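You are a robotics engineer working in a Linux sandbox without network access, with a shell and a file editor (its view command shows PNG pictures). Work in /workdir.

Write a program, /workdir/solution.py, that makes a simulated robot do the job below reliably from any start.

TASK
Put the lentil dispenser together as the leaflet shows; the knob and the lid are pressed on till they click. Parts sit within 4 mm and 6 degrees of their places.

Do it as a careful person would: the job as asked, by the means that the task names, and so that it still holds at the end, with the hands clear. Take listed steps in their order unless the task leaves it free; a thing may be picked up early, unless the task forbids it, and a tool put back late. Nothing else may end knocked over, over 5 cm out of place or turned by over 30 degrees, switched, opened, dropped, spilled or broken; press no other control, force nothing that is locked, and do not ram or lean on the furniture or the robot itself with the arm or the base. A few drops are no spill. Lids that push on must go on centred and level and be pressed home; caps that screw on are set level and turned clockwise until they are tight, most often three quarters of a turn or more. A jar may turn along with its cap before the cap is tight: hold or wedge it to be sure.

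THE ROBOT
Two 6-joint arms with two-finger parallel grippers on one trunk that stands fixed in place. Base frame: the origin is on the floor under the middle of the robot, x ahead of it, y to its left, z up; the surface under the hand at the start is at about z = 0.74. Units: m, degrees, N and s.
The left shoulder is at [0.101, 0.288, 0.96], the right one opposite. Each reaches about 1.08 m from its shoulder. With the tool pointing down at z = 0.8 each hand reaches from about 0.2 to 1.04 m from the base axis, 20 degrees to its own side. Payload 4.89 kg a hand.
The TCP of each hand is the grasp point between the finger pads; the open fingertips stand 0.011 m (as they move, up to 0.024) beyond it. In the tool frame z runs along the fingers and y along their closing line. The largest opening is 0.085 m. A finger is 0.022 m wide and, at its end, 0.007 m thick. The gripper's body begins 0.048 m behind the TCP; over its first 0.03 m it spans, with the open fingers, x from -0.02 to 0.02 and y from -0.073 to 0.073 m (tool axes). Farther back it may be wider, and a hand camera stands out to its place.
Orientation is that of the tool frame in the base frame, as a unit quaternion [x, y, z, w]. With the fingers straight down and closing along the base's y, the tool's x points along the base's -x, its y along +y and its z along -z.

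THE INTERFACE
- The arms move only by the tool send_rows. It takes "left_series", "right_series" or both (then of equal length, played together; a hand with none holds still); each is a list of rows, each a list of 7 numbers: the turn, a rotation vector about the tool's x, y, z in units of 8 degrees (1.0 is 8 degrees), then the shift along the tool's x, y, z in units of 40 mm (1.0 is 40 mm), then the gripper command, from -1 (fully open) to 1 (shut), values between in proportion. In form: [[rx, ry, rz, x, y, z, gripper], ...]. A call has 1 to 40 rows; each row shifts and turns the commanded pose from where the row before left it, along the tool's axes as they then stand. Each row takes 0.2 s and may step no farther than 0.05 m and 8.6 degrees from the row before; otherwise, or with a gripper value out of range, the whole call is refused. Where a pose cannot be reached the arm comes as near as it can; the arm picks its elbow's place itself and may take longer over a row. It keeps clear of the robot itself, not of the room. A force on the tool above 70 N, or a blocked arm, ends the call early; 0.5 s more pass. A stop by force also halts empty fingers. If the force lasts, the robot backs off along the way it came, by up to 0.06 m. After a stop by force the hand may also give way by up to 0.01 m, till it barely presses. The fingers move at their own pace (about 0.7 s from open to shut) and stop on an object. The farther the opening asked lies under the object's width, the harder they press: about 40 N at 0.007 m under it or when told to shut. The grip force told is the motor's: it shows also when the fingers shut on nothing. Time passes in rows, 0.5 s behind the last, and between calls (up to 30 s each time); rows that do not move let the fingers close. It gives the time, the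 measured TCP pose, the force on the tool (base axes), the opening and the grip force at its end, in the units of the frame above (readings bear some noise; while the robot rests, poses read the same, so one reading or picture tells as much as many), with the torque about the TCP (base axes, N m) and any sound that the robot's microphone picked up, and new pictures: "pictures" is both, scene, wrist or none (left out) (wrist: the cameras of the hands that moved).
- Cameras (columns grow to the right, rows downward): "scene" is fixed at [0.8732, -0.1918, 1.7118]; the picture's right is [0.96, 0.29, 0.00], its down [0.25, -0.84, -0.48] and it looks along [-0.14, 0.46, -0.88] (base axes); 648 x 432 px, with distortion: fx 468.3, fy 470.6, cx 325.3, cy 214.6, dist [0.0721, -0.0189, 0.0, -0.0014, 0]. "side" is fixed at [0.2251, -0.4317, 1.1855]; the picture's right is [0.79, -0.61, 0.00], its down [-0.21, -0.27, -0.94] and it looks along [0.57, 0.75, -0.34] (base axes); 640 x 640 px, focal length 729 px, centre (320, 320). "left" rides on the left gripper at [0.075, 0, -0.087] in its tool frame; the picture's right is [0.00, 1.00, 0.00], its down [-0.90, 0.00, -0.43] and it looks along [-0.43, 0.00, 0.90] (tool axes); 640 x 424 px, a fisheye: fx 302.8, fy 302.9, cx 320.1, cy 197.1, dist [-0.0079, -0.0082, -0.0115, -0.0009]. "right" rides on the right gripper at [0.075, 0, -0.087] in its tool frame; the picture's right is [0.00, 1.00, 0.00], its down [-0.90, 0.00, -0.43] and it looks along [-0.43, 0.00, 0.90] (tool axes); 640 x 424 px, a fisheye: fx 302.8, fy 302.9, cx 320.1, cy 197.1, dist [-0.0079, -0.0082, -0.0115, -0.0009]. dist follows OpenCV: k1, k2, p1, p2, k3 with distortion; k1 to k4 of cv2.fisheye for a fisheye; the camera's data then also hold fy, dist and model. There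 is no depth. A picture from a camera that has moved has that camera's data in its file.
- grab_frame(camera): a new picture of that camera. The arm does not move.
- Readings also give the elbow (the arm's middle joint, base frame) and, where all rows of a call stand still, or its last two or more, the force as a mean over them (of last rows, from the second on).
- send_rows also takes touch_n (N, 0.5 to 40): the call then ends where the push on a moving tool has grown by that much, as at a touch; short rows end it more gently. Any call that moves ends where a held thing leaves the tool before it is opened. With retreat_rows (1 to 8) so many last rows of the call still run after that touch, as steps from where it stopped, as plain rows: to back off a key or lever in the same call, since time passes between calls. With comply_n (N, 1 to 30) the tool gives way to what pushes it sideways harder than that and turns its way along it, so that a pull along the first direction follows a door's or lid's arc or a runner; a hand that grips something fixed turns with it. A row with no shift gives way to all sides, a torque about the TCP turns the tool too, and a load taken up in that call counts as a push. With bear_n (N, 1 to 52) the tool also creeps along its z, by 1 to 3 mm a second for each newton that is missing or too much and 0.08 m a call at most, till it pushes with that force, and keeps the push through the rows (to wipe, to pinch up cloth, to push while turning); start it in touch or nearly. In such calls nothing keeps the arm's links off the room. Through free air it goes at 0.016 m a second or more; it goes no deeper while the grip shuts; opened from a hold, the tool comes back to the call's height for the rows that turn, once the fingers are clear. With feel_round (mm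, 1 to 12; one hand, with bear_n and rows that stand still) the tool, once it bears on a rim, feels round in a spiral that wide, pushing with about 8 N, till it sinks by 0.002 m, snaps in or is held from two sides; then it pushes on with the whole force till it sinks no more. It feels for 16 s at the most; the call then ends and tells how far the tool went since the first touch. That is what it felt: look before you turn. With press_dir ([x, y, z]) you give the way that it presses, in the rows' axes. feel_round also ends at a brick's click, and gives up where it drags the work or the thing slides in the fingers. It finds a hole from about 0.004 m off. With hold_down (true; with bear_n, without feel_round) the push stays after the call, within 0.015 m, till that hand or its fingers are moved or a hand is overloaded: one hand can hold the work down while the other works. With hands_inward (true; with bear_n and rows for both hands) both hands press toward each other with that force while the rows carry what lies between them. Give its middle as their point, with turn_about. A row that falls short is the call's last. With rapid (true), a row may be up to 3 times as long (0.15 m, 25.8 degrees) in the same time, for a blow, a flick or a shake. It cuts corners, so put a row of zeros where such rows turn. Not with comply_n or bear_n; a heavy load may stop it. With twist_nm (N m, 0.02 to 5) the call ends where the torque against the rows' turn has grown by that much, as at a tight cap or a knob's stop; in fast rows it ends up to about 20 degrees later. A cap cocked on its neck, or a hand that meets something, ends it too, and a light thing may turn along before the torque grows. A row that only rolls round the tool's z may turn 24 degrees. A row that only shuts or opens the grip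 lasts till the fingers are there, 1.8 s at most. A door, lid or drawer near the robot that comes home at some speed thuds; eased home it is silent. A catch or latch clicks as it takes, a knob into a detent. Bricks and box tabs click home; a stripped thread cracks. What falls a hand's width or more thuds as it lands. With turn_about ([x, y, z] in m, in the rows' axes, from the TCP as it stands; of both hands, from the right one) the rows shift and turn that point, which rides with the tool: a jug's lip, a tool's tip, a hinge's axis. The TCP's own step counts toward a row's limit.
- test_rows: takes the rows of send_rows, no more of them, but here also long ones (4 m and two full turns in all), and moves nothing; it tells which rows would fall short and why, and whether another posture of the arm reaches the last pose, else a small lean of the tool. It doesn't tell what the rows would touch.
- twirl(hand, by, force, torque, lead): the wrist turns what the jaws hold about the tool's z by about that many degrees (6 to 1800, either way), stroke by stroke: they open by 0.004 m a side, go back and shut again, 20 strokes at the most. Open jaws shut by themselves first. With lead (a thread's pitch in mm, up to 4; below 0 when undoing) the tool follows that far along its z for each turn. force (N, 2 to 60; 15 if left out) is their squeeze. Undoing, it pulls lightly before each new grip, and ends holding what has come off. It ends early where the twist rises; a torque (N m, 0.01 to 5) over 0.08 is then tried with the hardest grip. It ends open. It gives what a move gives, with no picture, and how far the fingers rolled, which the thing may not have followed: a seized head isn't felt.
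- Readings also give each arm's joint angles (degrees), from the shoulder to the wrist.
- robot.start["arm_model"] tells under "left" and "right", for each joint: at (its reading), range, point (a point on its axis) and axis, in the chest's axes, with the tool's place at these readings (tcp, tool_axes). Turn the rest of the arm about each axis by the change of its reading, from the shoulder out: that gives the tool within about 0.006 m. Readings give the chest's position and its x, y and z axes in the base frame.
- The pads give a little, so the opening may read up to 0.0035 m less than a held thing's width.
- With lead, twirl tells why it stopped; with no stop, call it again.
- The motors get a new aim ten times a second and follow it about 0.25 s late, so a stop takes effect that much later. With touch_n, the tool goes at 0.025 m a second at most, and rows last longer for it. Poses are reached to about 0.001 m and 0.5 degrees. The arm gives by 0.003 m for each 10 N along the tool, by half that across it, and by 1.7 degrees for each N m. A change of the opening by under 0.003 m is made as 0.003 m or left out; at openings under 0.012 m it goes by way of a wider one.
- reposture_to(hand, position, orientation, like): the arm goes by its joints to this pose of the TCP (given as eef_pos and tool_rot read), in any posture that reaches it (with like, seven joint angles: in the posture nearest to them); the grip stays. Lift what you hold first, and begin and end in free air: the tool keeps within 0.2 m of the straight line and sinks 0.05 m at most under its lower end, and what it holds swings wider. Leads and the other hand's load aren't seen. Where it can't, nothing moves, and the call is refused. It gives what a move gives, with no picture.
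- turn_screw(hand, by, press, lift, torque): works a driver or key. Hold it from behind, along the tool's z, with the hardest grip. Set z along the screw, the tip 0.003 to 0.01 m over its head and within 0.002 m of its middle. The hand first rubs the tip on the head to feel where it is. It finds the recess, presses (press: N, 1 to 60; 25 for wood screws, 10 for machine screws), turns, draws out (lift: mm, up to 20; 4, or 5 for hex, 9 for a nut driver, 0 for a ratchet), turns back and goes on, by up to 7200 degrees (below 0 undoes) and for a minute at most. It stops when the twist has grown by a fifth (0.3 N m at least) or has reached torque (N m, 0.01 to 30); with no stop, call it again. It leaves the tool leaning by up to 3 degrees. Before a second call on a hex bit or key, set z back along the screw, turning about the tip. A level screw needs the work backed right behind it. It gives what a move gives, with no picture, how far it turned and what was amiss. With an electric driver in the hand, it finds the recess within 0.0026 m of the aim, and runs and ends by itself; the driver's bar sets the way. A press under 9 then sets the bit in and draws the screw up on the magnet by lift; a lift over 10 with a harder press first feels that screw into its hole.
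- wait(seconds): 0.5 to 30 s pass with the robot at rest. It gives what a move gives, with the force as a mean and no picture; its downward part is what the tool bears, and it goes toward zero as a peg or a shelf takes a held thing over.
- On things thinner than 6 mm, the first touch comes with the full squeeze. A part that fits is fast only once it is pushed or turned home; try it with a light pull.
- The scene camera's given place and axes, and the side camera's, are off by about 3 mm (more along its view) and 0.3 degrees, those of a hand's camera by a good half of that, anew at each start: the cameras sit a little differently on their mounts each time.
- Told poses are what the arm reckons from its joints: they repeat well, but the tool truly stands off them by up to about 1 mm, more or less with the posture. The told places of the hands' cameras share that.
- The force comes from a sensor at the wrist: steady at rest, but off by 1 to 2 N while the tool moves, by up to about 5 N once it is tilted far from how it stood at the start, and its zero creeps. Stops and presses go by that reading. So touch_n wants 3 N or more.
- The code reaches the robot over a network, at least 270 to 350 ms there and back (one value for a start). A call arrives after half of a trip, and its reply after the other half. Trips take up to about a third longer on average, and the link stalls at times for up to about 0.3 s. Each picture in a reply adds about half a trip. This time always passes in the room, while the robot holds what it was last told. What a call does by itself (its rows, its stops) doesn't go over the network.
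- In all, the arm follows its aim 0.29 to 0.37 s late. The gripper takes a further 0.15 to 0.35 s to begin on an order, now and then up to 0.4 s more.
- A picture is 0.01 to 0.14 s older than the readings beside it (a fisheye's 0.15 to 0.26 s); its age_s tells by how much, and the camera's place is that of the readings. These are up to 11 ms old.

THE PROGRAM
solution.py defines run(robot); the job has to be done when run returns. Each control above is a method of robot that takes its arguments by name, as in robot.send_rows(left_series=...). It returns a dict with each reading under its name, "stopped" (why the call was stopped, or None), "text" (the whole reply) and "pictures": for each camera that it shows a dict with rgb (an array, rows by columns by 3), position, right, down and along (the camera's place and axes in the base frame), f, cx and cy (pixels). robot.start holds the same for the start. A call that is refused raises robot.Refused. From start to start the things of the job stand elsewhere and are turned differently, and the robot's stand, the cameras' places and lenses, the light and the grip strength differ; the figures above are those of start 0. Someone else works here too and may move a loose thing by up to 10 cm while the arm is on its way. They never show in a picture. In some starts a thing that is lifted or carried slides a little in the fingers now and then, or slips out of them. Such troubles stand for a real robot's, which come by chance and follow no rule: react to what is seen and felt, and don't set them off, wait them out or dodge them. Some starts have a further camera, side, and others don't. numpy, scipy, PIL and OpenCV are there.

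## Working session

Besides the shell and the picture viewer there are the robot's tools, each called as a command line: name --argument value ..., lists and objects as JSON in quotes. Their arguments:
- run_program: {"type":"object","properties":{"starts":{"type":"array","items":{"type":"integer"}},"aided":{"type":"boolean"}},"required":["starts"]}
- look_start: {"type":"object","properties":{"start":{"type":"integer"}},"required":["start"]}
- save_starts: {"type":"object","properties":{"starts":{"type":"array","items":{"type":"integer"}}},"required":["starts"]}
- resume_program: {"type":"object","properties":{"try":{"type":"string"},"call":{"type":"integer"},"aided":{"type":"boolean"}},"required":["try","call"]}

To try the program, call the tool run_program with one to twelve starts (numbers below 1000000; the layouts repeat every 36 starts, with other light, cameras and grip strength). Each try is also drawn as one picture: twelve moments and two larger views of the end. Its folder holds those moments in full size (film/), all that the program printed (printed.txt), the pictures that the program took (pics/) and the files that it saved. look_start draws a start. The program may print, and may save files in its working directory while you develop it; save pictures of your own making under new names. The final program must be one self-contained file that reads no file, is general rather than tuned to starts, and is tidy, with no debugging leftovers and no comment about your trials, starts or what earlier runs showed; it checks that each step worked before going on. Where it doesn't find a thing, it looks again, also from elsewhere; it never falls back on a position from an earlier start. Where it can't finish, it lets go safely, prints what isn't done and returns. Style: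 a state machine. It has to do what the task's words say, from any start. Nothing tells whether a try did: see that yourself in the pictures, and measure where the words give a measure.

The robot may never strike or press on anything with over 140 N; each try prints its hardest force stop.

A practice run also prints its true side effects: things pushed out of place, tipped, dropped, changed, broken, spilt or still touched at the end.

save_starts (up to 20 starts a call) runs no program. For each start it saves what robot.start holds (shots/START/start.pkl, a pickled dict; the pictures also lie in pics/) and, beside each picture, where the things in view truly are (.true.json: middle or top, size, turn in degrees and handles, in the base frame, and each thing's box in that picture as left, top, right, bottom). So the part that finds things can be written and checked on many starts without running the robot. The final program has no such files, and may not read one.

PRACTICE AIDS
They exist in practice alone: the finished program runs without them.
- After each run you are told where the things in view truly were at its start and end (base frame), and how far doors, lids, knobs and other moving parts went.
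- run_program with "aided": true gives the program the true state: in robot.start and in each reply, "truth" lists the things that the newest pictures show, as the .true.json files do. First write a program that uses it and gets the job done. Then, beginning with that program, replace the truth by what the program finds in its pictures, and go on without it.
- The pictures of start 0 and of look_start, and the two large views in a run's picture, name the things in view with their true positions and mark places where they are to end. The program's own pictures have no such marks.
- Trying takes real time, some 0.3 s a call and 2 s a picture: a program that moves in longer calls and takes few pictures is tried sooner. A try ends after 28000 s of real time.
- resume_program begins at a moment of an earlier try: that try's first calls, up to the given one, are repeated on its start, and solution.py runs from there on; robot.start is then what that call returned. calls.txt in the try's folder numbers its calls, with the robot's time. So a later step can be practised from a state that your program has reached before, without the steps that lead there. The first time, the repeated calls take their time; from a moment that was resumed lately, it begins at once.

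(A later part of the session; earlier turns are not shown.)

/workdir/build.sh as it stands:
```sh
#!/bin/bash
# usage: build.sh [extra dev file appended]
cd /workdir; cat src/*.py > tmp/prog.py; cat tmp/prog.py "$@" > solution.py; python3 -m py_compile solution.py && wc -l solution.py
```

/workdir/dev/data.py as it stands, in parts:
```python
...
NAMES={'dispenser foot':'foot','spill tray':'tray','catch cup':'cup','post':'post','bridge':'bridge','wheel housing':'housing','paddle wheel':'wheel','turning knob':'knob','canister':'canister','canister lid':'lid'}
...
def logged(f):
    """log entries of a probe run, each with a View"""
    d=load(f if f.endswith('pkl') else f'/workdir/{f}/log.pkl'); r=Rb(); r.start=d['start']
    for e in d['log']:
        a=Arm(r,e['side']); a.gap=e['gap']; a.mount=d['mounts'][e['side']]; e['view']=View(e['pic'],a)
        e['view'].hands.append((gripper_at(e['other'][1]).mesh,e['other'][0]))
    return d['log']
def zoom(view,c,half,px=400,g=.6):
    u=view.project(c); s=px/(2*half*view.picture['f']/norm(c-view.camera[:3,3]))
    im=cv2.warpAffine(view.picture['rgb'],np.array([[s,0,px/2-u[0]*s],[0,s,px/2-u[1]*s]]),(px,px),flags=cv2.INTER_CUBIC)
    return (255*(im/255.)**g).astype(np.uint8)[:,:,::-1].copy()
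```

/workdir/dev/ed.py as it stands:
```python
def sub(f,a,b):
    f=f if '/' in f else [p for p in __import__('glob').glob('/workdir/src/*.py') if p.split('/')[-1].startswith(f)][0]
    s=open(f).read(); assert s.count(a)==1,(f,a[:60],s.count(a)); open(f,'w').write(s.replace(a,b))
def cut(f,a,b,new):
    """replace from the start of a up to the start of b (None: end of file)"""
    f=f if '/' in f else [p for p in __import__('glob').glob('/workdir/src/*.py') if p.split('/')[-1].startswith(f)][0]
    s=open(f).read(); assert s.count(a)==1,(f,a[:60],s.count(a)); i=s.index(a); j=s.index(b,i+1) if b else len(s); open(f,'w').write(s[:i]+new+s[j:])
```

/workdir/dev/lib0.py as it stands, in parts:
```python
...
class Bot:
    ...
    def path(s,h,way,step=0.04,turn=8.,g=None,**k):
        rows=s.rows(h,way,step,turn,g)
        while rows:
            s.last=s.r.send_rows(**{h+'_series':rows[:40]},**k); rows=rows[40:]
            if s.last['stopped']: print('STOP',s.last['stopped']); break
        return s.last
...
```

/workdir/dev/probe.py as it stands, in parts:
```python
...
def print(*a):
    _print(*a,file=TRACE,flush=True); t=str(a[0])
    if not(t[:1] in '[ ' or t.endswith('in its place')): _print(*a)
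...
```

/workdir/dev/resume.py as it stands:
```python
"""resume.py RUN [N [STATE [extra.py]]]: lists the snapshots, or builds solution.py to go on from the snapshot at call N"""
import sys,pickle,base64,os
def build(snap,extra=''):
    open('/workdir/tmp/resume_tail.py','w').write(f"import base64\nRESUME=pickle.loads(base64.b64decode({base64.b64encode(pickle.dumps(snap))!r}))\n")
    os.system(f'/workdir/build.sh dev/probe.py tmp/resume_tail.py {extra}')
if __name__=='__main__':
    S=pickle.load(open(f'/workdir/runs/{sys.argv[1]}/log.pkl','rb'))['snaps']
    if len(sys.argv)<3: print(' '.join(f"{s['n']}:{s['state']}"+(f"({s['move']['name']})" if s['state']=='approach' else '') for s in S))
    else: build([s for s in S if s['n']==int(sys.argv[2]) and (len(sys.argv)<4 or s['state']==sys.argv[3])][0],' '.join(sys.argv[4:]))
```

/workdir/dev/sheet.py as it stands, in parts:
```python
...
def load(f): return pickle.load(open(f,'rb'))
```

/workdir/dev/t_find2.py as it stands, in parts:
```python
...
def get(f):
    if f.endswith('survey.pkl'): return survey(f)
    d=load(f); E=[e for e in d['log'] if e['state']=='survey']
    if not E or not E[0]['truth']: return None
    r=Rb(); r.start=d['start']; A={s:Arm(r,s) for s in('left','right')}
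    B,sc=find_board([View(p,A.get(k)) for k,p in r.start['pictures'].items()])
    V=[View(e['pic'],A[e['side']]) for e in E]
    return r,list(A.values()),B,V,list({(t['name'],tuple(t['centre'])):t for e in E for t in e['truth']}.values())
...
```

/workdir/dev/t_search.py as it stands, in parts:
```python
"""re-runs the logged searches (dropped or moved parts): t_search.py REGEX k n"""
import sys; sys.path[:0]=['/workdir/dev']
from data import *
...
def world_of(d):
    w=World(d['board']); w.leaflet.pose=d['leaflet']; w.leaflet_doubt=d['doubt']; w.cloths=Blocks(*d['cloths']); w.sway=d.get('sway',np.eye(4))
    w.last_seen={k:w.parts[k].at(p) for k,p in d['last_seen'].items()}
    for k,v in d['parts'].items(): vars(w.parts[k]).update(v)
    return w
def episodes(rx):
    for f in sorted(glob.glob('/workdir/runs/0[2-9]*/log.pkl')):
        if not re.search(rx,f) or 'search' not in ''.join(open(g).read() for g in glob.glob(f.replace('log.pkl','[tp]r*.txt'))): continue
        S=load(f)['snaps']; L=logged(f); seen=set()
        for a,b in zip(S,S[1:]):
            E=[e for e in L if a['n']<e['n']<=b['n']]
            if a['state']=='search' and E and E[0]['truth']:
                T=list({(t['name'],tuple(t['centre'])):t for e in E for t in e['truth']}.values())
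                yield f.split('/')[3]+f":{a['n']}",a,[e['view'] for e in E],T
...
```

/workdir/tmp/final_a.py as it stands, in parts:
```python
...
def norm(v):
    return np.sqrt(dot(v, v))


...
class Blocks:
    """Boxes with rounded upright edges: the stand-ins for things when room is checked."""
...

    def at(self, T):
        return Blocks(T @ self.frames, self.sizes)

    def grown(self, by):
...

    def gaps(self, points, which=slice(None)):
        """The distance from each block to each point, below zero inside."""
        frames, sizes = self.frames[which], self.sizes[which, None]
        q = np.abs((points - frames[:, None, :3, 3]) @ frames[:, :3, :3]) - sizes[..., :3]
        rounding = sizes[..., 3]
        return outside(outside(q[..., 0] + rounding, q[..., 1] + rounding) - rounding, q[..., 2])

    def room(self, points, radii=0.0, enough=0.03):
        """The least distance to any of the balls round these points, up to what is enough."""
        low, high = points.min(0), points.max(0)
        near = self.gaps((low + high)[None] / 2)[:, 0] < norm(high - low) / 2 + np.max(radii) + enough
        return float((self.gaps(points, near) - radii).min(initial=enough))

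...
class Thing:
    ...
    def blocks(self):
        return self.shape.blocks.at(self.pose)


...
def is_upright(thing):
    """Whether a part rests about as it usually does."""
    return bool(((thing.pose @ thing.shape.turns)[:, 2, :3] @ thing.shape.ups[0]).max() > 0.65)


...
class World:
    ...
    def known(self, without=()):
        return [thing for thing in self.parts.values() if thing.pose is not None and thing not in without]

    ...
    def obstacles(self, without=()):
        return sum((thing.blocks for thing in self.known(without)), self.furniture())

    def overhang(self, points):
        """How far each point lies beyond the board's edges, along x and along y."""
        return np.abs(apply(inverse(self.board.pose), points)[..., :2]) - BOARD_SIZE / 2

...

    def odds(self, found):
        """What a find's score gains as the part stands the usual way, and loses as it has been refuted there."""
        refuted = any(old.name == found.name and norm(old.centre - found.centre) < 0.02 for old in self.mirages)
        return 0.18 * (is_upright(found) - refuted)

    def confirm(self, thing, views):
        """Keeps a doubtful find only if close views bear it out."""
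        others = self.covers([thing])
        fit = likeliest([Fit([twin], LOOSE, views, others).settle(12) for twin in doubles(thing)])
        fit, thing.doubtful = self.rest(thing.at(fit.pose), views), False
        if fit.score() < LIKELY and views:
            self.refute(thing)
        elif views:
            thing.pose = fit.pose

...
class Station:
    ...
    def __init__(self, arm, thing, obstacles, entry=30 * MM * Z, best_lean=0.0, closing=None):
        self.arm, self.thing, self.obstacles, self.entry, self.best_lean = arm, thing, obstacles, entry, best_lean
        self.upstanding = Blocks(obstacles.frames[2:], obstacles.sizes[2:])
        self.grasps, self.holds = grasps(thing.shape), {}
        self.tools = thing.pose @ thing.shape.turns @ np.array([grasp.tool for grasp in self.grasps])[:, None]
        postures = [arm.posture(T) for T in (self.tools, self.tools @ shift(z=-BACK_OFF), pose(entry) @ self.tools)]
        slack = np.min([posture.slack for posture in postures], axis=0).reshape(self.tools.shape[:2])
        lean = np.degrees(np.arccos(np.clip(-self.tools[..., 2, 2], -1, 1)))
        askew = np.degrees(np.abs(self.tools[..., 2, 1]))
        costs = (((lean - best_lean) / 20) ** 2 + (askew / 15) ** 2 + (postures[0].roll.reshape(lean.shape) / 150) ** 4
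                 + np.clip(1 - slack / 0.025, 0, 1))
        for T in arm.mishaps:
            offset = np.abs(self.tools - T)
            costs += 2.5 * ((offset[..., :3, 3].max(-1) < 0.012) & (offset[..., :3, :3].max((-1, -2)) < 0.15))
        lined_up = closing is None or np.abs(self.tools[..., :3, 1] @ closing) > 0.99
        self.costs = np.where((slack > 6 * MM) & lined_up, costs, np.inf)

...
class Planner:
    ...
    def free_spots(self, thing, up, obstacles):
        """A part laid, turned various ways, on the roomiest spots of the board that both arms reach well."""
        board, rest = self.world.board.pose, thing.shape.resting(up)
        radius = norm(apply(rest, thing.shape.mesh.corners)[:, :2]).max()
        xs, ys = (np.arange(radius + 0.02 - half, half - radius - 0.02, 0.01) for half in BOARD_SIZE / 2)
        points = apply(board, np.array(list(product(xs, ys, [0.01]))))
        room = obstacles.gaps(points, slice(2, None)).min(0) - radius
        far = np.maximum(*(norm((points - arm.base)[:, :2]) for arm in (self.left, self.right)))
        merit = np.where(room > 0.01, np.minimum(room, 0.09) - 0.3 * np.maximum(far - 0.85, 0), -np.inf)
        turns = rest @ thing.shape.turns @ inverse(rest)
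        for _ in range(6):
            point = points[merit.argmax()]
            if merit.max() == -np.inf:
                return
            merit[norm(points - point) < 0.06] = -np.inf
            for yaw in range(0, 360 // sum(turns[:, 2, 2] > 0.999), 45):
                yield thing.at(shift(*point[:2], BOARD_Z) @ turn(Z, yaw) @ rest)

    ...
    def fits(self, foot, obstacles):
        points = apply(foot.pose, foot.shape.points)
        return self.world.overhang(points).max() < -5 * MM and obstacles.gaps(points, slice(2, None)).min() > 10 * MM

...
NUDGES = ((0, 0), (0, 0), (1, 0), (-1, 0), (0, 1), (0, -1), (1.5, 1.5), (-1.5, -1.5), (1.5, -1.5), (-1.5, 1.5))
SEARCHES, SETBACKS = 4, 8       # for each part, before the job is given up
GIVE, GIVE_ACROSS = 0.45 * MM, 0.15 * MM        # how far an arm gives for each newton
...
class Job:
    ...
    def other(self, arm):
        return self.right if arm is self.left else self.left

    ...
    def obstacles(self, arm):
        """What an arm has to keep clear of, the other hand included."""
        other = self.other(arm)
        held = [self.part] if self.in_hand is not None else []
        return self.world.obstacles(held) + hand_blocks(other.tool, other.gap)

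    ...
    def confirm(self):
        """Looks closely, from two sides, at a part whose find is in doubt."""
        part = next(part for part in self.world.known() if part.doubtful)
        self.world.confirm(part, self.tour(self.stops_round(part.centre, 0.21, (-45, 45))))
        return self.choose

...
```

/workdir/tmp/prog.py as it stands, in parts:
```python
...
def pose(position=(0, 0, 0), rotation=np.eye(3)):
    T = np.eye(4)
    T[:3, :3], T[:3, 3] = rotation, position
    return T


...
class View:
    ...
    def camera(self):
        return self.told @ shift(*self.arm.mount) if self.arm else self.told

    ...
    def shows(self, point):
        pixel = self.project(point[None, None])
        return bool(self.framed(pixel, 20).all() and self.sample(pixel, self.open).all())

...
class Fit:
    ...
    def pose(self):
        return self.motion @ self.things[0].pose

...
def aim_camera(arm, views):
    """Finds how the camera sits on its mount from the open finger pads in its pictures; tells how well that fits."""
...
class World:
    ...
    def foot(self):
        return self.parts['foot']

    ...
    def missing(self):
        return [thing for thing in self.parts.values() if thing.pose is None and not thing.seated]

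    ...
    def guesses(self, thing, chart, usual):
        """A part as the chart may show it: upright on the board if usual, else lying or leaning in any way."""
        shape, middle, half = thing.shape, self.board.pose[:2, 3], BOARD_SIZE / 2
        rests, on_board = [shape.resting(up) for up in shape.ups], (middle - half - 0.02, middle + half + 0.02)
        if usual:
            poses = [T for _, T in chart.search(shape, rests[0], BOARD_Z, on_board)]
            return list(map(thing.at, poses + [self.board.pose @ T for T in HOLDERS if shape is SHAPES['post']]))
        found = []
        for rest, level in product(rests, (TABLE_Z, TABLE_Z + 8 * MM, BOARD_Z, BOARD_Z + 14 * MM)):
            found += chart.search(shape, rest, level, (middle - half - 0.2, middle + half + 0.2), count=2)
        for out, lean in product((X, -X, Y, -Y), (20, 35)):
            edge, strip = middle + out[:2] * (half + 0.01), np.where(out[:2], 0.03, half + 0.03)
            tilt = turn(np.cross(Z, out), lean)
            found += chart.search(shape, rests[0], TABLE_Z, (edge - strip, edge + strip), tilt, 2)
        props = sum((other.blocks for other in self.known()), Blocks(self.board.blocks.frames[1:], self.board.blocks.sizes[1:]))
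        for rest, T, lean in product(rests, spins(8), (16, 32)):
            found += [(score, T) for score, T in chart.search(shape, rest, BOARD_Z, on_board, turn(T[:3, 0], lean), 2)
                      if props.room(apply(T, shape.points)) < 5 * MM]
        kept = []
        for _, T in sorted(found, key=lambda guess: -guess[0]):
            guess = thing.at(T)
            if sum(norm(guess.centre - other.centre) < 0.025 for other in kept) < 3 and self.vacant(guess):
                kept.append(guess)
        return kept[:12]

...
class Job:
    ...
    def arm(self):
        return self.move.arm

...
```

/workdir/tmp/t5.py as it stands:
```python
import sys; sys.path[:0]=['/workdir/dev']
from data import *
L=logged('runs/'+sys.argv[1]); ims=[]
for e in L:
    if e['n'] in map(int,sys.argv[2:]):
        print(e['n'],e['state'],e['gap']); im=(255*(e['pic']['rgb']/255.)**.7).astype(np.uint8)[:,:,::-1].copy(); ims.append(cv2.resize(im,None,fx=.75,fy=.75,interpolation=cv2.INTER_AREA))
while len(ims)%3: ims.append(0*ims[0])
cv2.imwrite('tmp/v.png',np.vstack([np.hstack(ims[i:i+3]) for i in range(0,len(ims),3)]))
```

View /workdir/tmp/v.png

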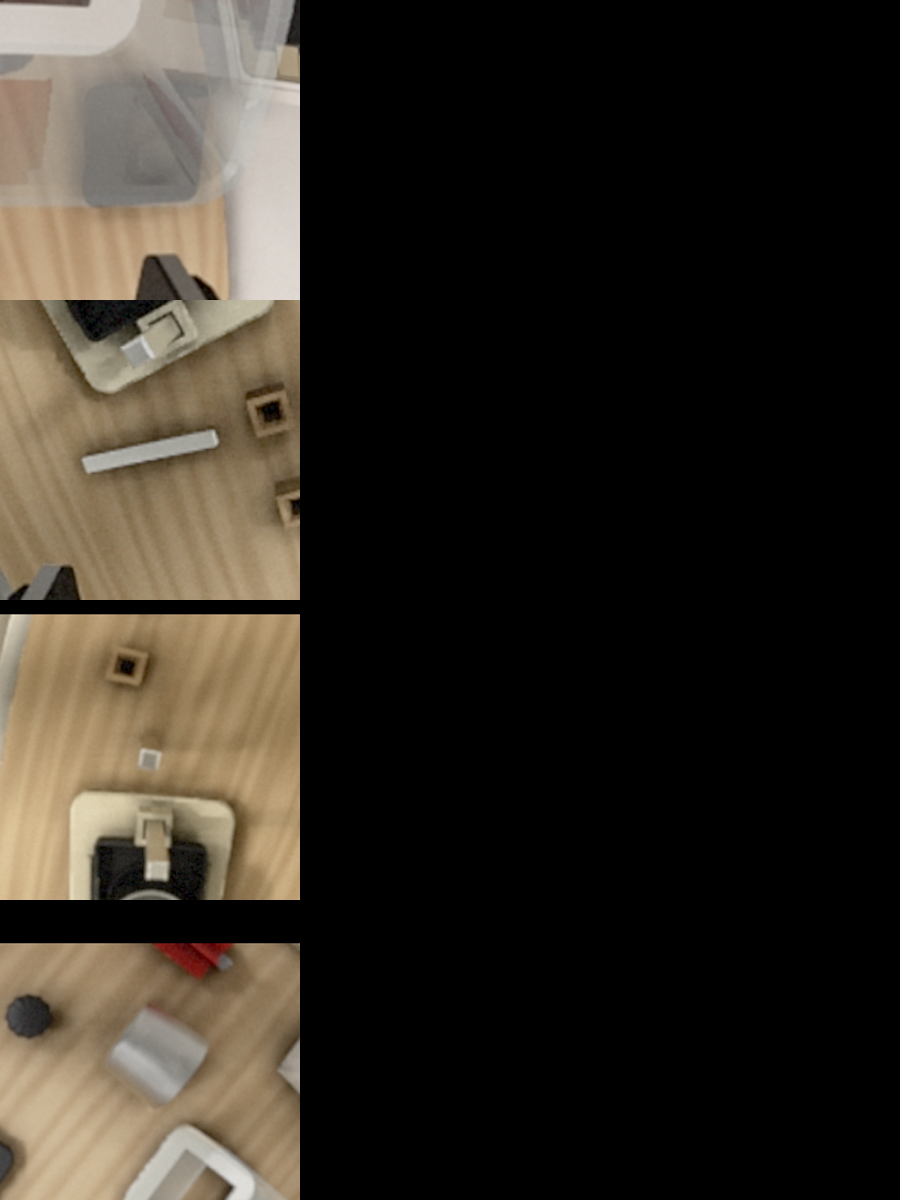

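```bash
cd /workdir; python3 - <<'E'
import sys; sys.path[:0]=['/workdir/dev']
from ed import *
sub('/workdir/dev/t_search.py',"S=load(f)['snaps']; L=logged(f); seen=set()","S=load(f)['snaps']; L=logged(f); A={}\n        for e in L: e['view'].arm=A.setdefault(e['side'],e['view'].arm)")
E
(timeout 570 python3 dev/t_search.py . 0 2 > tmp/s0.txt 2>&1 & timeout 570 python3 dev/t_search.py . 1 2 > tmp/s1.txt 2>&1; wait); cat tmp/s0.txt tmp/s1.txt | sort | cut -c1-130 > tmp/s_after.txt; wc -l tmp/s_after.txt; grep -E '!|MISS|\?' tmp/s_after.txt
```

```text
86 tmp/s_after.txt
025_start1:127 3v 3s bridge 64? [ 1. -1.  0. -0.  7.  8.]
025_start9:130 3v 3s cup 31? ![  46. -248.  -20.    0.    0.   86.]
025_start9:137 9v 5s cup 28? ![165. 527.   4.   0.  95.  86.]
025_start9:156 9v 5s cup 50? [-0.  4.  4.  0. 95. 86.]
025_start9:93 3v 3s cup 41? [ 3. -1.  4.  0. 95. 86.]
026_start15:155 3v 5s bridge 67? [0. 0. 1. 0. 8. 8.]
026_start26:112 9v 8s tray 68? [ 1.  0. -2. -0. 23. 20.]
026_start26:136 3v 3s lid 42? ![-3.  3. 14. -1.  5.  0.]
026_start26:60 3v 5s tray:MISSING [([0.833, 0.493, 0.944], 0), ([0.825, 0.478, 0.944], 1), ([0.836, 0.466, 0.943], 0)]
026_start26:66 9v 9s tray 40? ![ -66. -272. -192.  -80.   28.    0.]
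030_start111:138 3v 2s second post 41 ![-134. -117.  -30.  -10.    0.    0.]
030_start111:216 3v 3s bridge 69? [ 0. -1.  2.  0.  9.  8.]
030_start113:227 3v 8s housing 78? [-0.  0. -0. 24. 90. 90.]
030_start118:217 3v 7s housing 78? [-0.  0. -0. 26. 90. 90.]
030_start118:530 3v 2s knob 50? [  1.  -1.  -0.   0. 180. 180.]
031_start110:170 9v 5s second post 43? [-1. -1. -0. -3.  0.  0.]
031_start110:211 3v 2s second post 42? [-1. -1. -0.  1.  0.  0.]
031_start50:46 3v 4s tray 62? [-1. -1. -5.  0. 10.  0.]
032_start63:321 3v 7s canister 52? [ -1.   0.  -0. -17.  90.  90.]
032_start68:375 3v 2s lid:MISSING [([0.029, 0.364, 0.016], 153)]
032_start68:382 9v 5s lid:MISSING [([0.029, 0.364, 0.016], 153)]
032_start68:401 9v 5s lid 53? ![ 557. -452.  748.    9.   19.  153.]
032_start68:426 9v 5s lid:MISSING [([0.029, 0.364, 0.016], 153)]
035_start111:201 3v 10s bridge 68? [ 1. -1. -0. -0. 29. 29.]
035_start111:211 9v 12s bridge 72? [ 1. -1.  1. -0. 28. 29.]
035_start111:235 9v 11s bridge 70? [ 1. -1. -0. -0. 29. 29.]
035_start111:259 9v 11s bridge 73? [ 1. -1.  0. -1. 28. 29.]
035_start123:28 3v 6s housing:MISSING [([0.98, -0.02, 0.768], 90)]
035_start123:34 9v 9s housing:MISSING [([0.98, -0.02, 0.768], 90)]
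035_start123:54 9v 10s housing 62? [  3.  -0.  -0. -61.  90.  90.]
035_start59:351 3v 6s canister 63? [-0. -1.  0. -9. 90. 90.]
```

```bash
cd /workdir; cat > tmp/e2.py <<'E'
import sys; sys.path[:0]=['/workdir/dev']
from ed import *
cut('e','    def odds(self, found):','    def confirm(','''    def odds(self, found):
        """What a find's score gains as it stands on the board as usual, and loses as it has been refuted there."""
        usual = is_upright(found, 40) and self.overhang(found.centre).max() < 0
        refuted = any(old.name == found.name and norm(old.centre - found.centre) < 0.02 for old in self.mirages)
        return 0.18 * (int(usual) - refuted)

''')
sub('e',"""        props = sum((other.blocks for other in self.known()), Blocks(self.board.blocks.frames[1:], self.board.blocks.sizes[1:]))
""","""        props = sum((other.blocks for other in self.known()), self.board.blocks[1:])
""")
sub('b',"""    def at(self, T):
        return Blocks(T @ self.frames, self.sizes)
""","""    def __getitem__(self, which):
        return Blocks(self.frames[which], self.sizes[which])

    def at(self, T):
        return Blocks(T @ self.frames, self.sizes)
""")
sub('b','''    def gaps(self, points, which=slice(None)):
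        """The distance from each block to each point, below zero inside."""
        frames, sizes = self.frames[which], self.sizes[which, None]
''','''    def gaps(self, points):
        """The distance from each block to each point, below zero inside."""
        frames, sizes = self.frames, self.sizes[:, None]
''')
sub('b',"self.gaps(points, near)","self[near].gaps(points)")
sub('f',"Blocks(obstacles.frames[2:], obstacles.sizes[2:])","obstacles[2:]")
sub('f',"obstacles.gaps(points, slice(2, None)).min(0)","obstacles[2:].gaps(points).min(0)")
sub('f',"obstacles.gaps(points, slice(2, None)).min() >","obstacles[2:].gaps(points).min() >")
sub('g',"SEARCHES, SETBACKS = 4, 8 ","SEARCHES, SETBACKS = 6, 8 ")
E
python3 tmp/e2.py; grep -n "gaps(" src/*.py; ./build.sh >/dev/null; cp tmp/final_a.py solution.py
grep -H -B2 "left the tool" runs/03[1-5]*/trace.txt | grep -E "left the tool|grasp|aim" | sed 's/runs.//; s/.trace.txt//; s/(left hand).*//; s/(right hand).*/R/' | cut -c1-100
```

```text
src/b_shapes.py:112:    def gaps(self, points):
src/b_shapes.py:122:        near = self.gaps((low + high)[None] / 2)[:, 0] < norm(high - low) / 2 + np.max(radii) + enough
src/b_shapes.py:123:        return float((self[near].gaps(points) - radii).min(initial=enough))
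src/f_plan.py:288:        room = obstacles[2:].gaps(points).min(0) - radius
src/f_plan.py:335:        return self.world.overhang(points).max() < -5 * MM and obstacles[2:].gaps(points).min() > 10 * MM
031_start110-[153 t310] grasp 63 seco[-1.9 -0.4  0.1] y-90 t0 gap10.1 w0.6
031_start110:   call 154 ['heard: thud'] stopped in row 13 
031_start110-[206 t430] grasp 75 seco[-0.4 -1.5  0.1] y-86 t0 gap10.1 w0.5
031_start110:   call 207 [] stopped in row 6 
031_start52-[311 t610] grasp 93 lid[-0.5 -0.9 -0.6] y-178 t0 gap24.1 w1.1
031_start52:   call 312 [] stopped in row 16 
031_start54:   call 28 [] stopped in row 4 
031_start58-[43 t106] grasp 75 tray[0.3 0.2 0.2] y28 t0 gap80.1 w0.0
031_start58:   call 44 [] stopped in row 8 
031_start58:   call 87 [] stopped in row 4 
032_start63-[314 t630] grasp 87 cani[-0.1  0.8  0.4] y167 t0 gap76.0 w1.3
032_start63:   call 315 ['heard: thud'] stopped in row 16 
032_start68-[368 t737] grasp 93 lid[ 0.1  1.7 -0.9] y90 t0 gap24.0 w0.8
032_start68:   call 369 ['heard: thud'] stopped in row 11 
032_start96-[181 t363] grasp 84 whee[-1.  -0.2 -0.3] y-90 t90 gap75.7 w0.9
032_start96:   call 182 [] stopped in row 5 
033_start123-[276 t596] grasp 56 knob[-1.4 -0.9 -0.3] y88 t0 gap27.8 w1.0
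033_start123:   call 277 ['heard: thud'] stopped in row 17 
033_start126-[331 t679] grasp 90 lid[ 1.2 -0.8 -0.4] y22 t0 gap24.0 w1.5
033_start126:   call 332 ['heard: thud'] stopped in row 18 
035_start111-[192 t357] grasp 74 brid[0.9 0.2 1. ] y-46 t8 gap63.3 w1.3
035_start111:   call 193 ['heard: thud'] stopped in row 19 
035_start123-[212 t456] grasp 73 brid[-0.5 -1.5  1.2] y-156 t8 gap63.3 w1.7
035_start123:   call 213 ['heard: thud'] stopped in row 16 
035_start132-[54 t127] grasp 98 cup[-0.4 -0.   0.1] y19 t0 gap52.8 w1.2
035_start132:   call 55 ['heard: thud'] stopped in row 10 
035_start59-[162 t331] grasp 70 brid[ 0.5 -0.9  0.4] y-29 t0 gap63.1 w1.4
035_start59:   call 163 ['heard: thud'] stopped in row 11 
035_start59-[339 t702] grasp 81 cani[ 0.6 -0.6 -0.1] y-148 t0 gap76.0 w2.2
035_start59:   call 340 ['heard: thud'] stopped in row 19 
```

```bash
cd /workdir; cat > tmp/t10.py <<'E'
import sys; sys.path[:0]=['/workdir/dev']
from t_search import *
for tag,snap,V,T in episodes('03[1-5]'):
    W=world_of(snap)
    for p in W.missing():
        if p.name not in W.last_seen or W.foot.pose is None: continue
        l=W.last_seen[p.name].centre
        if l[2]<0.80 and p.name!='knob' or l[2]<.78: continue
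        tt=[t for t in T if NAMES.get(t['name'])==p.name.split()[-1]]
        if not tt: continue
        t=max(tt,key=lambda t:min(norm(k.centre-t['centre']) for k in W.known()))
        print(tag,p.name,'hand stopped at',(l-W.foot.pose[:3,3])*1e3,'landed',(t['centre']-W.foot.pose[:3,3])*1e3,t['tilt'])
E
python3 tmp/t10.py
```

```text
031_start110:158 second post hand stopped at [-15.  52. 163.] landed [-25. 110.  43.] 0
031_start110:211 second post hand stopped at [-25. 106. 163.] landed [-25. 110.  43.] 0
031_start52:318 lid hand stopped at [ -46. -106.  237.] landed [  54. -159.   13.] 0
031_start58:48 tray hand stopped at [42. 72. 66.] landed [ 73. 126.   6.] 0
031_start58:91 cup hand stopped at [-90. 333.  52.] landed [-89. 333.  22.] 0
032_start63:321 canister hand stopped at [   7. -133.  217.] landed [  88. -132.   37.] 90
032_start68:375 lid hand stopped at [-135. -285.  250.] landed [-804.   39. -742.] 153
032_start68:382 lid hand stopped at [-135. -285.  250.] landed [-804.   39. -742.] 153
032_start68:401 lid hand stopped at [-135. -285.  250.] landed [-804.   39. -742.] 153
032_start96:186 wheel hand stopped at [  14. -133.  156.] landed [  14. -133.   20.] 90
033_start123:285 knob hand stopped at [  12. -372.   47.] landed [  13. -373.   10.] 0
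033_start126:343 lid hand stopped at [ -40. -126.  282.] landed [ -61. -166.   13.] 0
035_start111:201 bridge hand stopped at [ 11.  42. 155.] landed [29. 74. 14.] 29
035_start123:28 housing hand stopped at [ 150. -149.   46.] landed [ 196. -364.   13.] 90
035_start123:34 housing hand stopped at [ 150. -149.   46.] landed [ 196. -364.   13.] 90
035_start123:54 housing hand stopped at [ 150. -149.   46.] landed [ 196. -364.   13.] 90
035_start123:221 bridge hand stopped at [-21.  51. 117.] landed [  6. 111.  10.] 0
035_start132:63 cup hand stopped at [ 40. 180. 143.] landed [ 41. 238.  23.] 0
035_start59:171 bridge hand stopped at [-24. 149. 131.] landed [-36. 211.  11.] 0
035_start59:351 canister hand stopped at [  20. -207.  218.] landed [  70. -333.   38.] 90
```

```bash
cd /workdir; head -14 runs/035_start123/trace.txt | cut -c1-220; sed -n 20,30p runs/035_start123/calls.txt | cut -c1-200; python3 tmp/t5.py 035_start123 20 26 28 30 2>&1 | tail -3
```

```text
[20 t40] survey missing [] doubt ['bridge', 'housing'] 0.34 cpu18
[24 t66] confirm missing [] doubt ['housing'] 0.34
[28 t78] confirm missing ['housing'] doubt [] 0.17
[34 t93] search missing ['housing'] doubt [] 0.21
[54 t140] search missing ['housing'] doubt [] 0.19 cpu5
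[74 t190] search missing [] doubt ['housing'] 0.62 cpu5
[79 t208] confirm missing [] doubt [] 0.63
[79 t208] choose foot left final=True lean 0/0 open 46 c0.1
[82 t219] approach 72 foot[-0.2 -1.6 -0.7] y-3 t0
[91 t235] grasp 75 foot[-0.1 -1.3 -0.6] y-3 t0 gap21.8 w13.6
[95 t240] aim 69 69 62 48 36 69 68 69 73 60 45 37 70 70 foot[ 0.2 -0.5 -0. ] y-13 t1 slip[-1.3 -0.1  0.8 -0.7  0.4  0. ]
     press 0.5:1/1 -0.1:4/2 -0.1:11/0 -0.2:21/1 0.6:0/0 lat [ 0.2 -0.6  0.6]
[105 t260] check 68 foot[-0.  -1.1 -0.8] y-13 t0
[105 t260] choose tray left final=True lean 0/0 open 85 c1.7
20 40.7 s grab_frame
21 61.4 s send_rows
22 61.7 s grab_frame
23 66.0 s send_rows
24 66.3 s grab_frame
25 73.7 s send_rows
26 74.1 s grab_frame
27 78.3 s send_rows
28 78.6 s grab_frame
29 85.1 s send_rows
30 85.4 s grab_frame
26 confirm 0.0851
28 confirm 0.0851
30 search 0.0851
```

View /workdir/runs/035_start123/film.png

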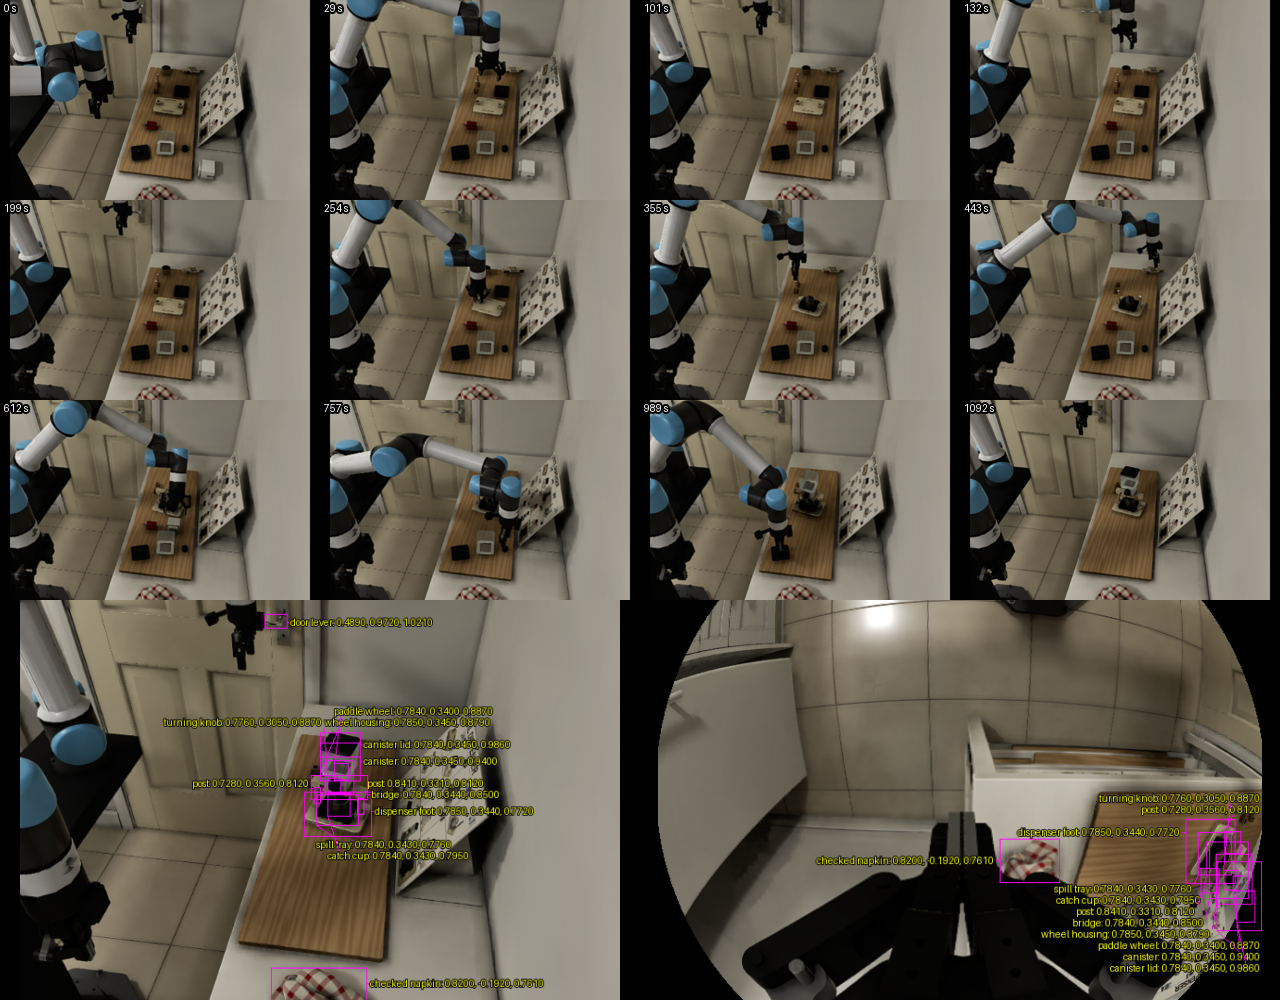

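```bash
cd /workdir; for r in 013_start15 026_start15 033_start123 035_start123; do python3 dev/t_find2.py $r 0 1; done; grep -h -E "survey|search|confirm" runs/033_start123/trace.txt | head; cat > tmp/t11.py <<'E'
import sys; sys.path[:0]=['/workdir/dev']
from t_find2 import *
ims=[]
for f in ('035_start123','026_start15'):
    r,A,B,V,T=get(f'/workdir/runs/{f}/log.pkl')
    for a in A: aim_camera(a,[v for v in V if v.arm is a][:3])
    t=[t for t in T if t['name']=='wheel housing'][0]; print(t['centre'],t['tilt'],t['yaw']); c=np.array(t['centre'])
    print([(v.arm.side,v.shows(c),round(norm(v.camera[:3,3]-c),2)) for v in V])
    ims+=[zoom(v,c,.12,300,1) for v in V[:4]]
cv2.imwrite('/workdir/tmp/v.png',np.vstack([np.hstack(ims[i:i+4]) for i in range(0,len(ims),4)]))
E
python3 tmp/t11.py
```

```text
start15 20s fo76 tr69 cu68 fi68 se59 br67? ho62? ![ -1.  -1.  -0. -74.  90.  90.] wh75 kn72 ca83 li83
start15 21s fo75 tr71 cu69 fi70 se51 br66? ho62? ![-1. -1. -0. 64. 90. 90.] wh75 kn72 ca84 li84
start123 21s fo75 tr77 cu70 fi66 se51 br66? ho60? ![  2.  -0.  -0. -32.  90.  90.] wh71 kn54 ca78 li78
start123 22s fo76 tr77 cu71 fi72 se51 br66? ho58? ![  3.  -0.  -0. -32.  90.  90.] wh74 kn54 ca79 li82
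[20 t41] survey missing [] doubt ['bridge', 'housing'] 0.60 cpu25
[24 t73] confirm missing [] doubt ['housing'] 0.36
[29 t90] confirm missing [] doubt [] 0.63
[292 t643] search missing [] doubt [] 0.67
[0.98, -0.02, 0.768] 90 -161.0
[('right', True, np.float64(0.4)), ('right', True, np.float64(0.4)), ('right', True, np.float64(0.36)), ('left', True, np.float64(0.47)), ('left', False, np.float64(0.5)), ('left', False, np.float64(0.46)), ('left', False, np.float64(0.66)), ('left', True, np.float64(0.75)), ('left', False, np.float64(0.79))]
[0.98, -0.02, 0.768] 90 -161.0
[('right', True, np.float64(0.4)), ('right', True, np.float64(0.4)), ('right', True, np.float64(0.36)), ('left', True, np.float64(0.47)), ('left', False, np.float64(0.5)), ('left', False, np.float64(0.46)), ('left', False, np.float64(0.66)), ('left', True, np.float64(0.76)), ('left', False, np.float64(0.79))]
```

View /workdir/tmp/v.png

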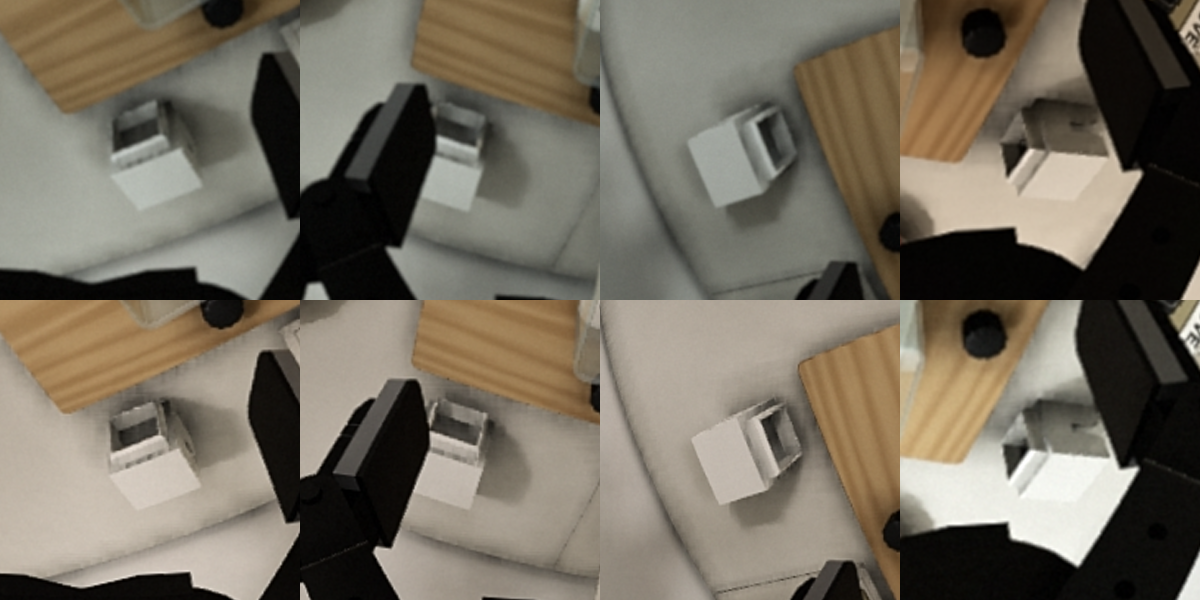

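```bash
cd /workdir; (nohup python3 dev/t_find2.py . 0 2 > tmp/f0.txt 2>&1 &) ; (nohup python3 dev/t_find2.py . 1 2 > tmp/f1.txt 2>&1 &); sleep 5; python3 dev/resume.py 035_start111 | cut -c1-900; python3 dev/resume.py 035_start111 201 search
```

```text
0:survey 20:choose 20:confirm 24:choose 24:view_foot 26:check 27:choose 27:approach(tray) 29:grasp 39:carry 40:aim 41:insert 46:release 48:check_seat 49:choose 49:approach(cup) 51:grasp 61:carry 62:aim 63:insert 71:release 73:check_seat 74:choose 74:approach(first post) 76:grasp 84:carry 85:aim 91:insert 105:aim 108:insert 122:aim 123:insert 139:release 141:check_seat 142:choose 142:approach(second post) 144:grasp 154:carry 155:aim 161:insert 177:release 179:check_seat 180:choose 180:approach(bridge) 182:grasp 192:carry 193:recover 197:choose 197:inspect 201:choose 201:search 207:choose 207:confirm 211:choose 211:search 231:choose 231:approach(bridge) 233:recover 235:choose 235:search 255:choose 255:confirm 259:choose 259:search 279:choose 279:approach(bridge) 281:recover 283:choose 283:finish 284:report
2407 solution.py
```

resume_program --try "035_start111" --call 201 --aided true

```text
start 111: the program ran to its end; ended at 826 s after 200 calls; force stops 0; side effects: none; picture: runs/036_start111/film.png
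truly, at the start (base frame, m): dispenser foot middle [0.746, 0.336, 0.772], turned -80.0 degrees; spill tray middle [0.839, 0.48, 0.762], turned -90.0 degrees; catch cup middle [0.716, 0.663, 0.777], turned -179.0 degrees; post middle [0.699, 0.455, 0.798], turned -90.0 degrees; post middle [0.699, 0.515, 0.798], turned -90.0 degrees; bridge middle [0.838, 0.687, 0.759], turned -46.0 degrees; wheel housing middle [0.826, 0.172, 0.787], turned 68.0 degrees; paddle wheel middle [0.713, 0.185, 0.775], turned -90.0 degrees; canister middle [0.833, -0.055, 0.794], turned -3.0 degrees; turning knob middle [0.677, 0.079, 0.766], turned -119.0 degrees; canister lid middle [0.845, 0.058, 0.769], turned -88.0 degrees; checked napkin middle [0.82, -0.192, 0.761], its own corners [[0.827, -0.147, 0.741], [0.717, -0.17, 0.742], [0.845, -0.2, 0.78], [0.909, -0.246, 0.741]], 27% lying open
truly, at the end (base frame, m): dispenser foot middle [0.747, 0.336, 0.772], turned -80.0 degrees; spill tray middle [0.748, 0.335, 0.776], turned 100.0 degrees; catch cup middle [0.748, 0.336, 0.795], turned 161.0 degrees; post middle [0.736, 0.393, 0.812], turned -80.0 degrees; post middle [0.757, 0.279, 0.812], turned -80.0 degrees; bridge middle [0.747, 0.336, 0.85], turned -80.0 degrees; wheel housing middle [0.747, 0.336, 0.879], turned 100.0 degrees; paddle wheel middle [0.743, 0.335, 0.887], turned -80.0 degrees; canister middle [0.748, 0.336, 0.94], turned -80.0 degrees; turning knob middle [0.707, 0.329, 0.887], turned -80.0 degrees; canister lid middle [0.748, 0.336, 0.986], turned -171.0 degrees; door lever middle [0.489, 0.972, 1.021], turned to -0.0 degrees (shut 0.0, open 40.0); checked napkin middle [0.82, -0.192, 0.761], its own corners [[0.827, -0.147, 0.741], [0.717, -0.17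, 0.742], [0.845, -0.2, 0.78], [0.909, -0.246, 0.741]], 27% lying open
truly, parts that move: door lever turns from 0 (shut) to 40 (open) degrees: -0 at the start, -0 to -0 on the way, -0 at the end
The dispenser is put together.
real s 634 rows/pics [536.  34.] cpu 65 setbacks {}
```

```bash
cd /workdir; cp tmp/final_a.py solution.py
head -12 runs/036_start111/trace.txt | cut -c1-180; wc -l tmp/f0.txt tmp/f1.txt; pgrep -f t_find2; cat tmp/f0.txt tmp/f1.txt | grep -E '!|MISS|Trace|Error' | cut -c1-200; cat tmp/f0.txt tmp/f1.txt | grep -o ' [a-z][a-z][0-9]*?' | cut -c1-3 | sort | uniq -c
```

```text
[207 t392] search missing [] doubt ['bridge'] 0.71 cpu9
[211 t410] confirm missing [] doubt [] 0.73
[211 t410] choose bridge left final=True lean 14/15 open 85 c2.5
[213 t413] approach 75 brid[ 1.1 -0.8  1. ] y-43 t29
[220 t427] grasp 79 brid[ 1.1 -0.9  0.7] y-43 t29 gap63.3 w1.4
[222 t431] aim 68 68 52 33 27 67 32 24 67 68 62 brid[ 0.9 -0.7  0.3] y-80 t1 foot[ 0.5 -1.4 -0.4] y-80 t0 slip[-0.5 -0.1  0.1  0.3  0.4  0.1]
     press 0.7:2/1 0.4:4/1 0.2:8/2 0.5:1/1 lat [ 0.1 -0.5  0.5]
the bridge is in its place
[233 t451] check_seat 66 73 brid[ 0.7 -0.5 -0.8] y-80 t0 foot[ 0.6 -1.5 -0.8] y-80 t0 tw[ 0.4 -0.1  0.7 -0.1 -0.2  0. ]
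[233 t451] choose housing left final=True lean 0/0 open 80 c0.0
[235 t455] approach 65 hous[ 0.9 -1.2  0.6] y68 t0
[243 t471] grasp 75 hous[ 0.6 -1.1  0.2] y68 t0 gap56.1 w0.8
  28 tmp/f0.txt
  29 tmp/f1.txt
  57 total
start0 21s fo83 tr79 cu85? fi74 se59 br69? ho71 wh80 kn68 ![ 2. -5. -0.  0.  0.  0.] ca83 li76
start9 16s fo79 tr68 cu63? ![  1.   1.  -0.   0. 180.   0.] fi65 ![ 0. -0.  0.  5.  0.  0.] se54 br65? ho69 wh69 kn73 ca83 li73
start107 20s fo82 tr75 cu76 fi58 se77? ![-69. 115. -20. -44.  71.   0.] br69 ho65 wh82 kn70 ca65 li85
start120 16s fo64 tr67 ![-0.  6.  0.  0.  0.  0.] cu68 fi65 se57 br66? ho62 wh67 kn72 ca86 li94
start66 11s fo76 tr76 cu78 fi67 se56 br66 ho67 wh75 kn77 ca84 ![ 1. -4. -0.  0.  0.  0.] li94
start70 13s fo71 tr66 cu62 fi71 se54 br56 ho60 wh78 kn68 ca74 li60? ![ 6.  5. -8.  1. 11.  0.]
start122 15s fo71 tr67 cu58? ![  0.   0.   0.   0. 180.   0.] fi61 se55 br56? ho66 wh69 kn68 ca84 li68
start15 22s fo75 tr72 cu69 fi69 se55 br65? ho62? ![ -1.  -1.  -0. -85.  90.  90.] wh73 kn72 ca83 li86
start26 18s fo71 tr68 cu61 fi70 se60 br67 ho68 wh77 kn71 ca80 li35? ![ 5. 15. -8. -1.  7. 25.]
start110 18s fo71 tr42 cu55? ![ -1.   0.  -0.   0. 180.   0.] fi60 se52? ![ -2. -25.   0.   0.  34.   0.] br58? ho58 wh84 kn73 ca81 li84
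start45 14s fo71 tr64 cu55? ![ -0.  -2. -11.   0.  16.   0.] fi62 se49 br62? ho58 wh75 kn75 ca83 li81
start50 14s fo78 tr58? ![ 1. -3. -6.  1.  9.  0.] cu60 fi62 se54 br62? ho71 wh73 kn79 ca86 li74
start58 14s fo80 tr53 cu57? ![ -0.   0.   0.   0. 180.   0.] fi60 se45? br64 ho62 wh73 kn68 ca81 li77
start123 19s fo76 tr77 cu71 fi72 se51 br66? ho58? ![  3.  -0.  -0. -32.  90.  90.] wh74 kn54 ca79 li82
start130 15s fo75 tr65 cu60? ![  0.   1.   0.   0. 180.   0.] fi56 se52 br60 ho78 wh67 kn84 ca88 li82
start137 17s fo75 tr88 cu67 fi60 se60 br66? ho75 wh71 kn65 ![-3. -4. -0.  0.  0.  0.] ca78 li92
     28  br
      9  cu
      2  ho
      8  kn
      2  li
      4  se
      1  tr
```

```bash
cd /workdir; cp tmp/prog.py tmp/prog_new.py; cat tmp/src_ctx_d/*.py > tmp/prog.py; (python3 dev/t_find2.py 'start(107|70|122|110|45|50|58|130|9|26)/' 0 2 > tmp/g0.txt & python3 dev/t_find2.py 'start(107|70|122|110|45|50|58|130|9|26)/' 1 2 > tmp/g1.txt; wait); cat tmp/g0.txt tmp/g1.txt; cp tmp/prog_new.py tmp/prog.py
```

```text
start26 17s fo71 tr68 cu61 fi70 se60 br67 ho68 wh77 kn71 ca80 li59?
start107 19s fo82 tr75 cu76 fi58 se52? br69 ho65 wh82 kn70 ca65 li85
start45 17s fo71 tr64 cu55? ![ -0.  -2. -11.   0.  16.   0.] fi62 se49 br62? ho58 wh75 kn75 ca83 li81
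start58 16s fo80 tr53 cu57? ![ -0.   0.   0.   0. 180.   0.] fi60 se45? br64 ho62 wh73 kn68 ca81 li77
start122 17s fo71 tr67 cu58? ![  0.   0.   0.   0. 180.   0.] fi61 se55 br56? ho66 wh69 kn68 ca84 li68
start9 16s fo79 tr68 cu63? ![  1.   1.  -0.   0. 180.   0.] fi65 ![ 0. -0.  0.  5.  0.  0.] se54 br65? ho69 wh69 kn73 ca83 li73
start110 18s fo71 tr42 cu55? ![ -1.   0.  -0.   0. 180.   0.] fi45 se49 ![-2.  6.  0.  0.  0.  0.] br58? ho58 wh84 kn73 ca81 li84
start50 17s fo78 tr58? ![ 1. -3. -6.  1.  9.  0.] cu60 fi62 se54 br62? ho71 wh73 kn79 ca86 li74
start70 16s fo71 tr66 cu62 fi71 se54 br56 ho60 wh78 kn68 ca74 li60? ![ 6.  5. -8.  1. 11.  0.]
start130 15s fo75 tr65 cu60? ![  0.   1.   0.   0. 180.   0.] fi56 se52 br60 ho78 wh67 kn84 ca88 li82
```

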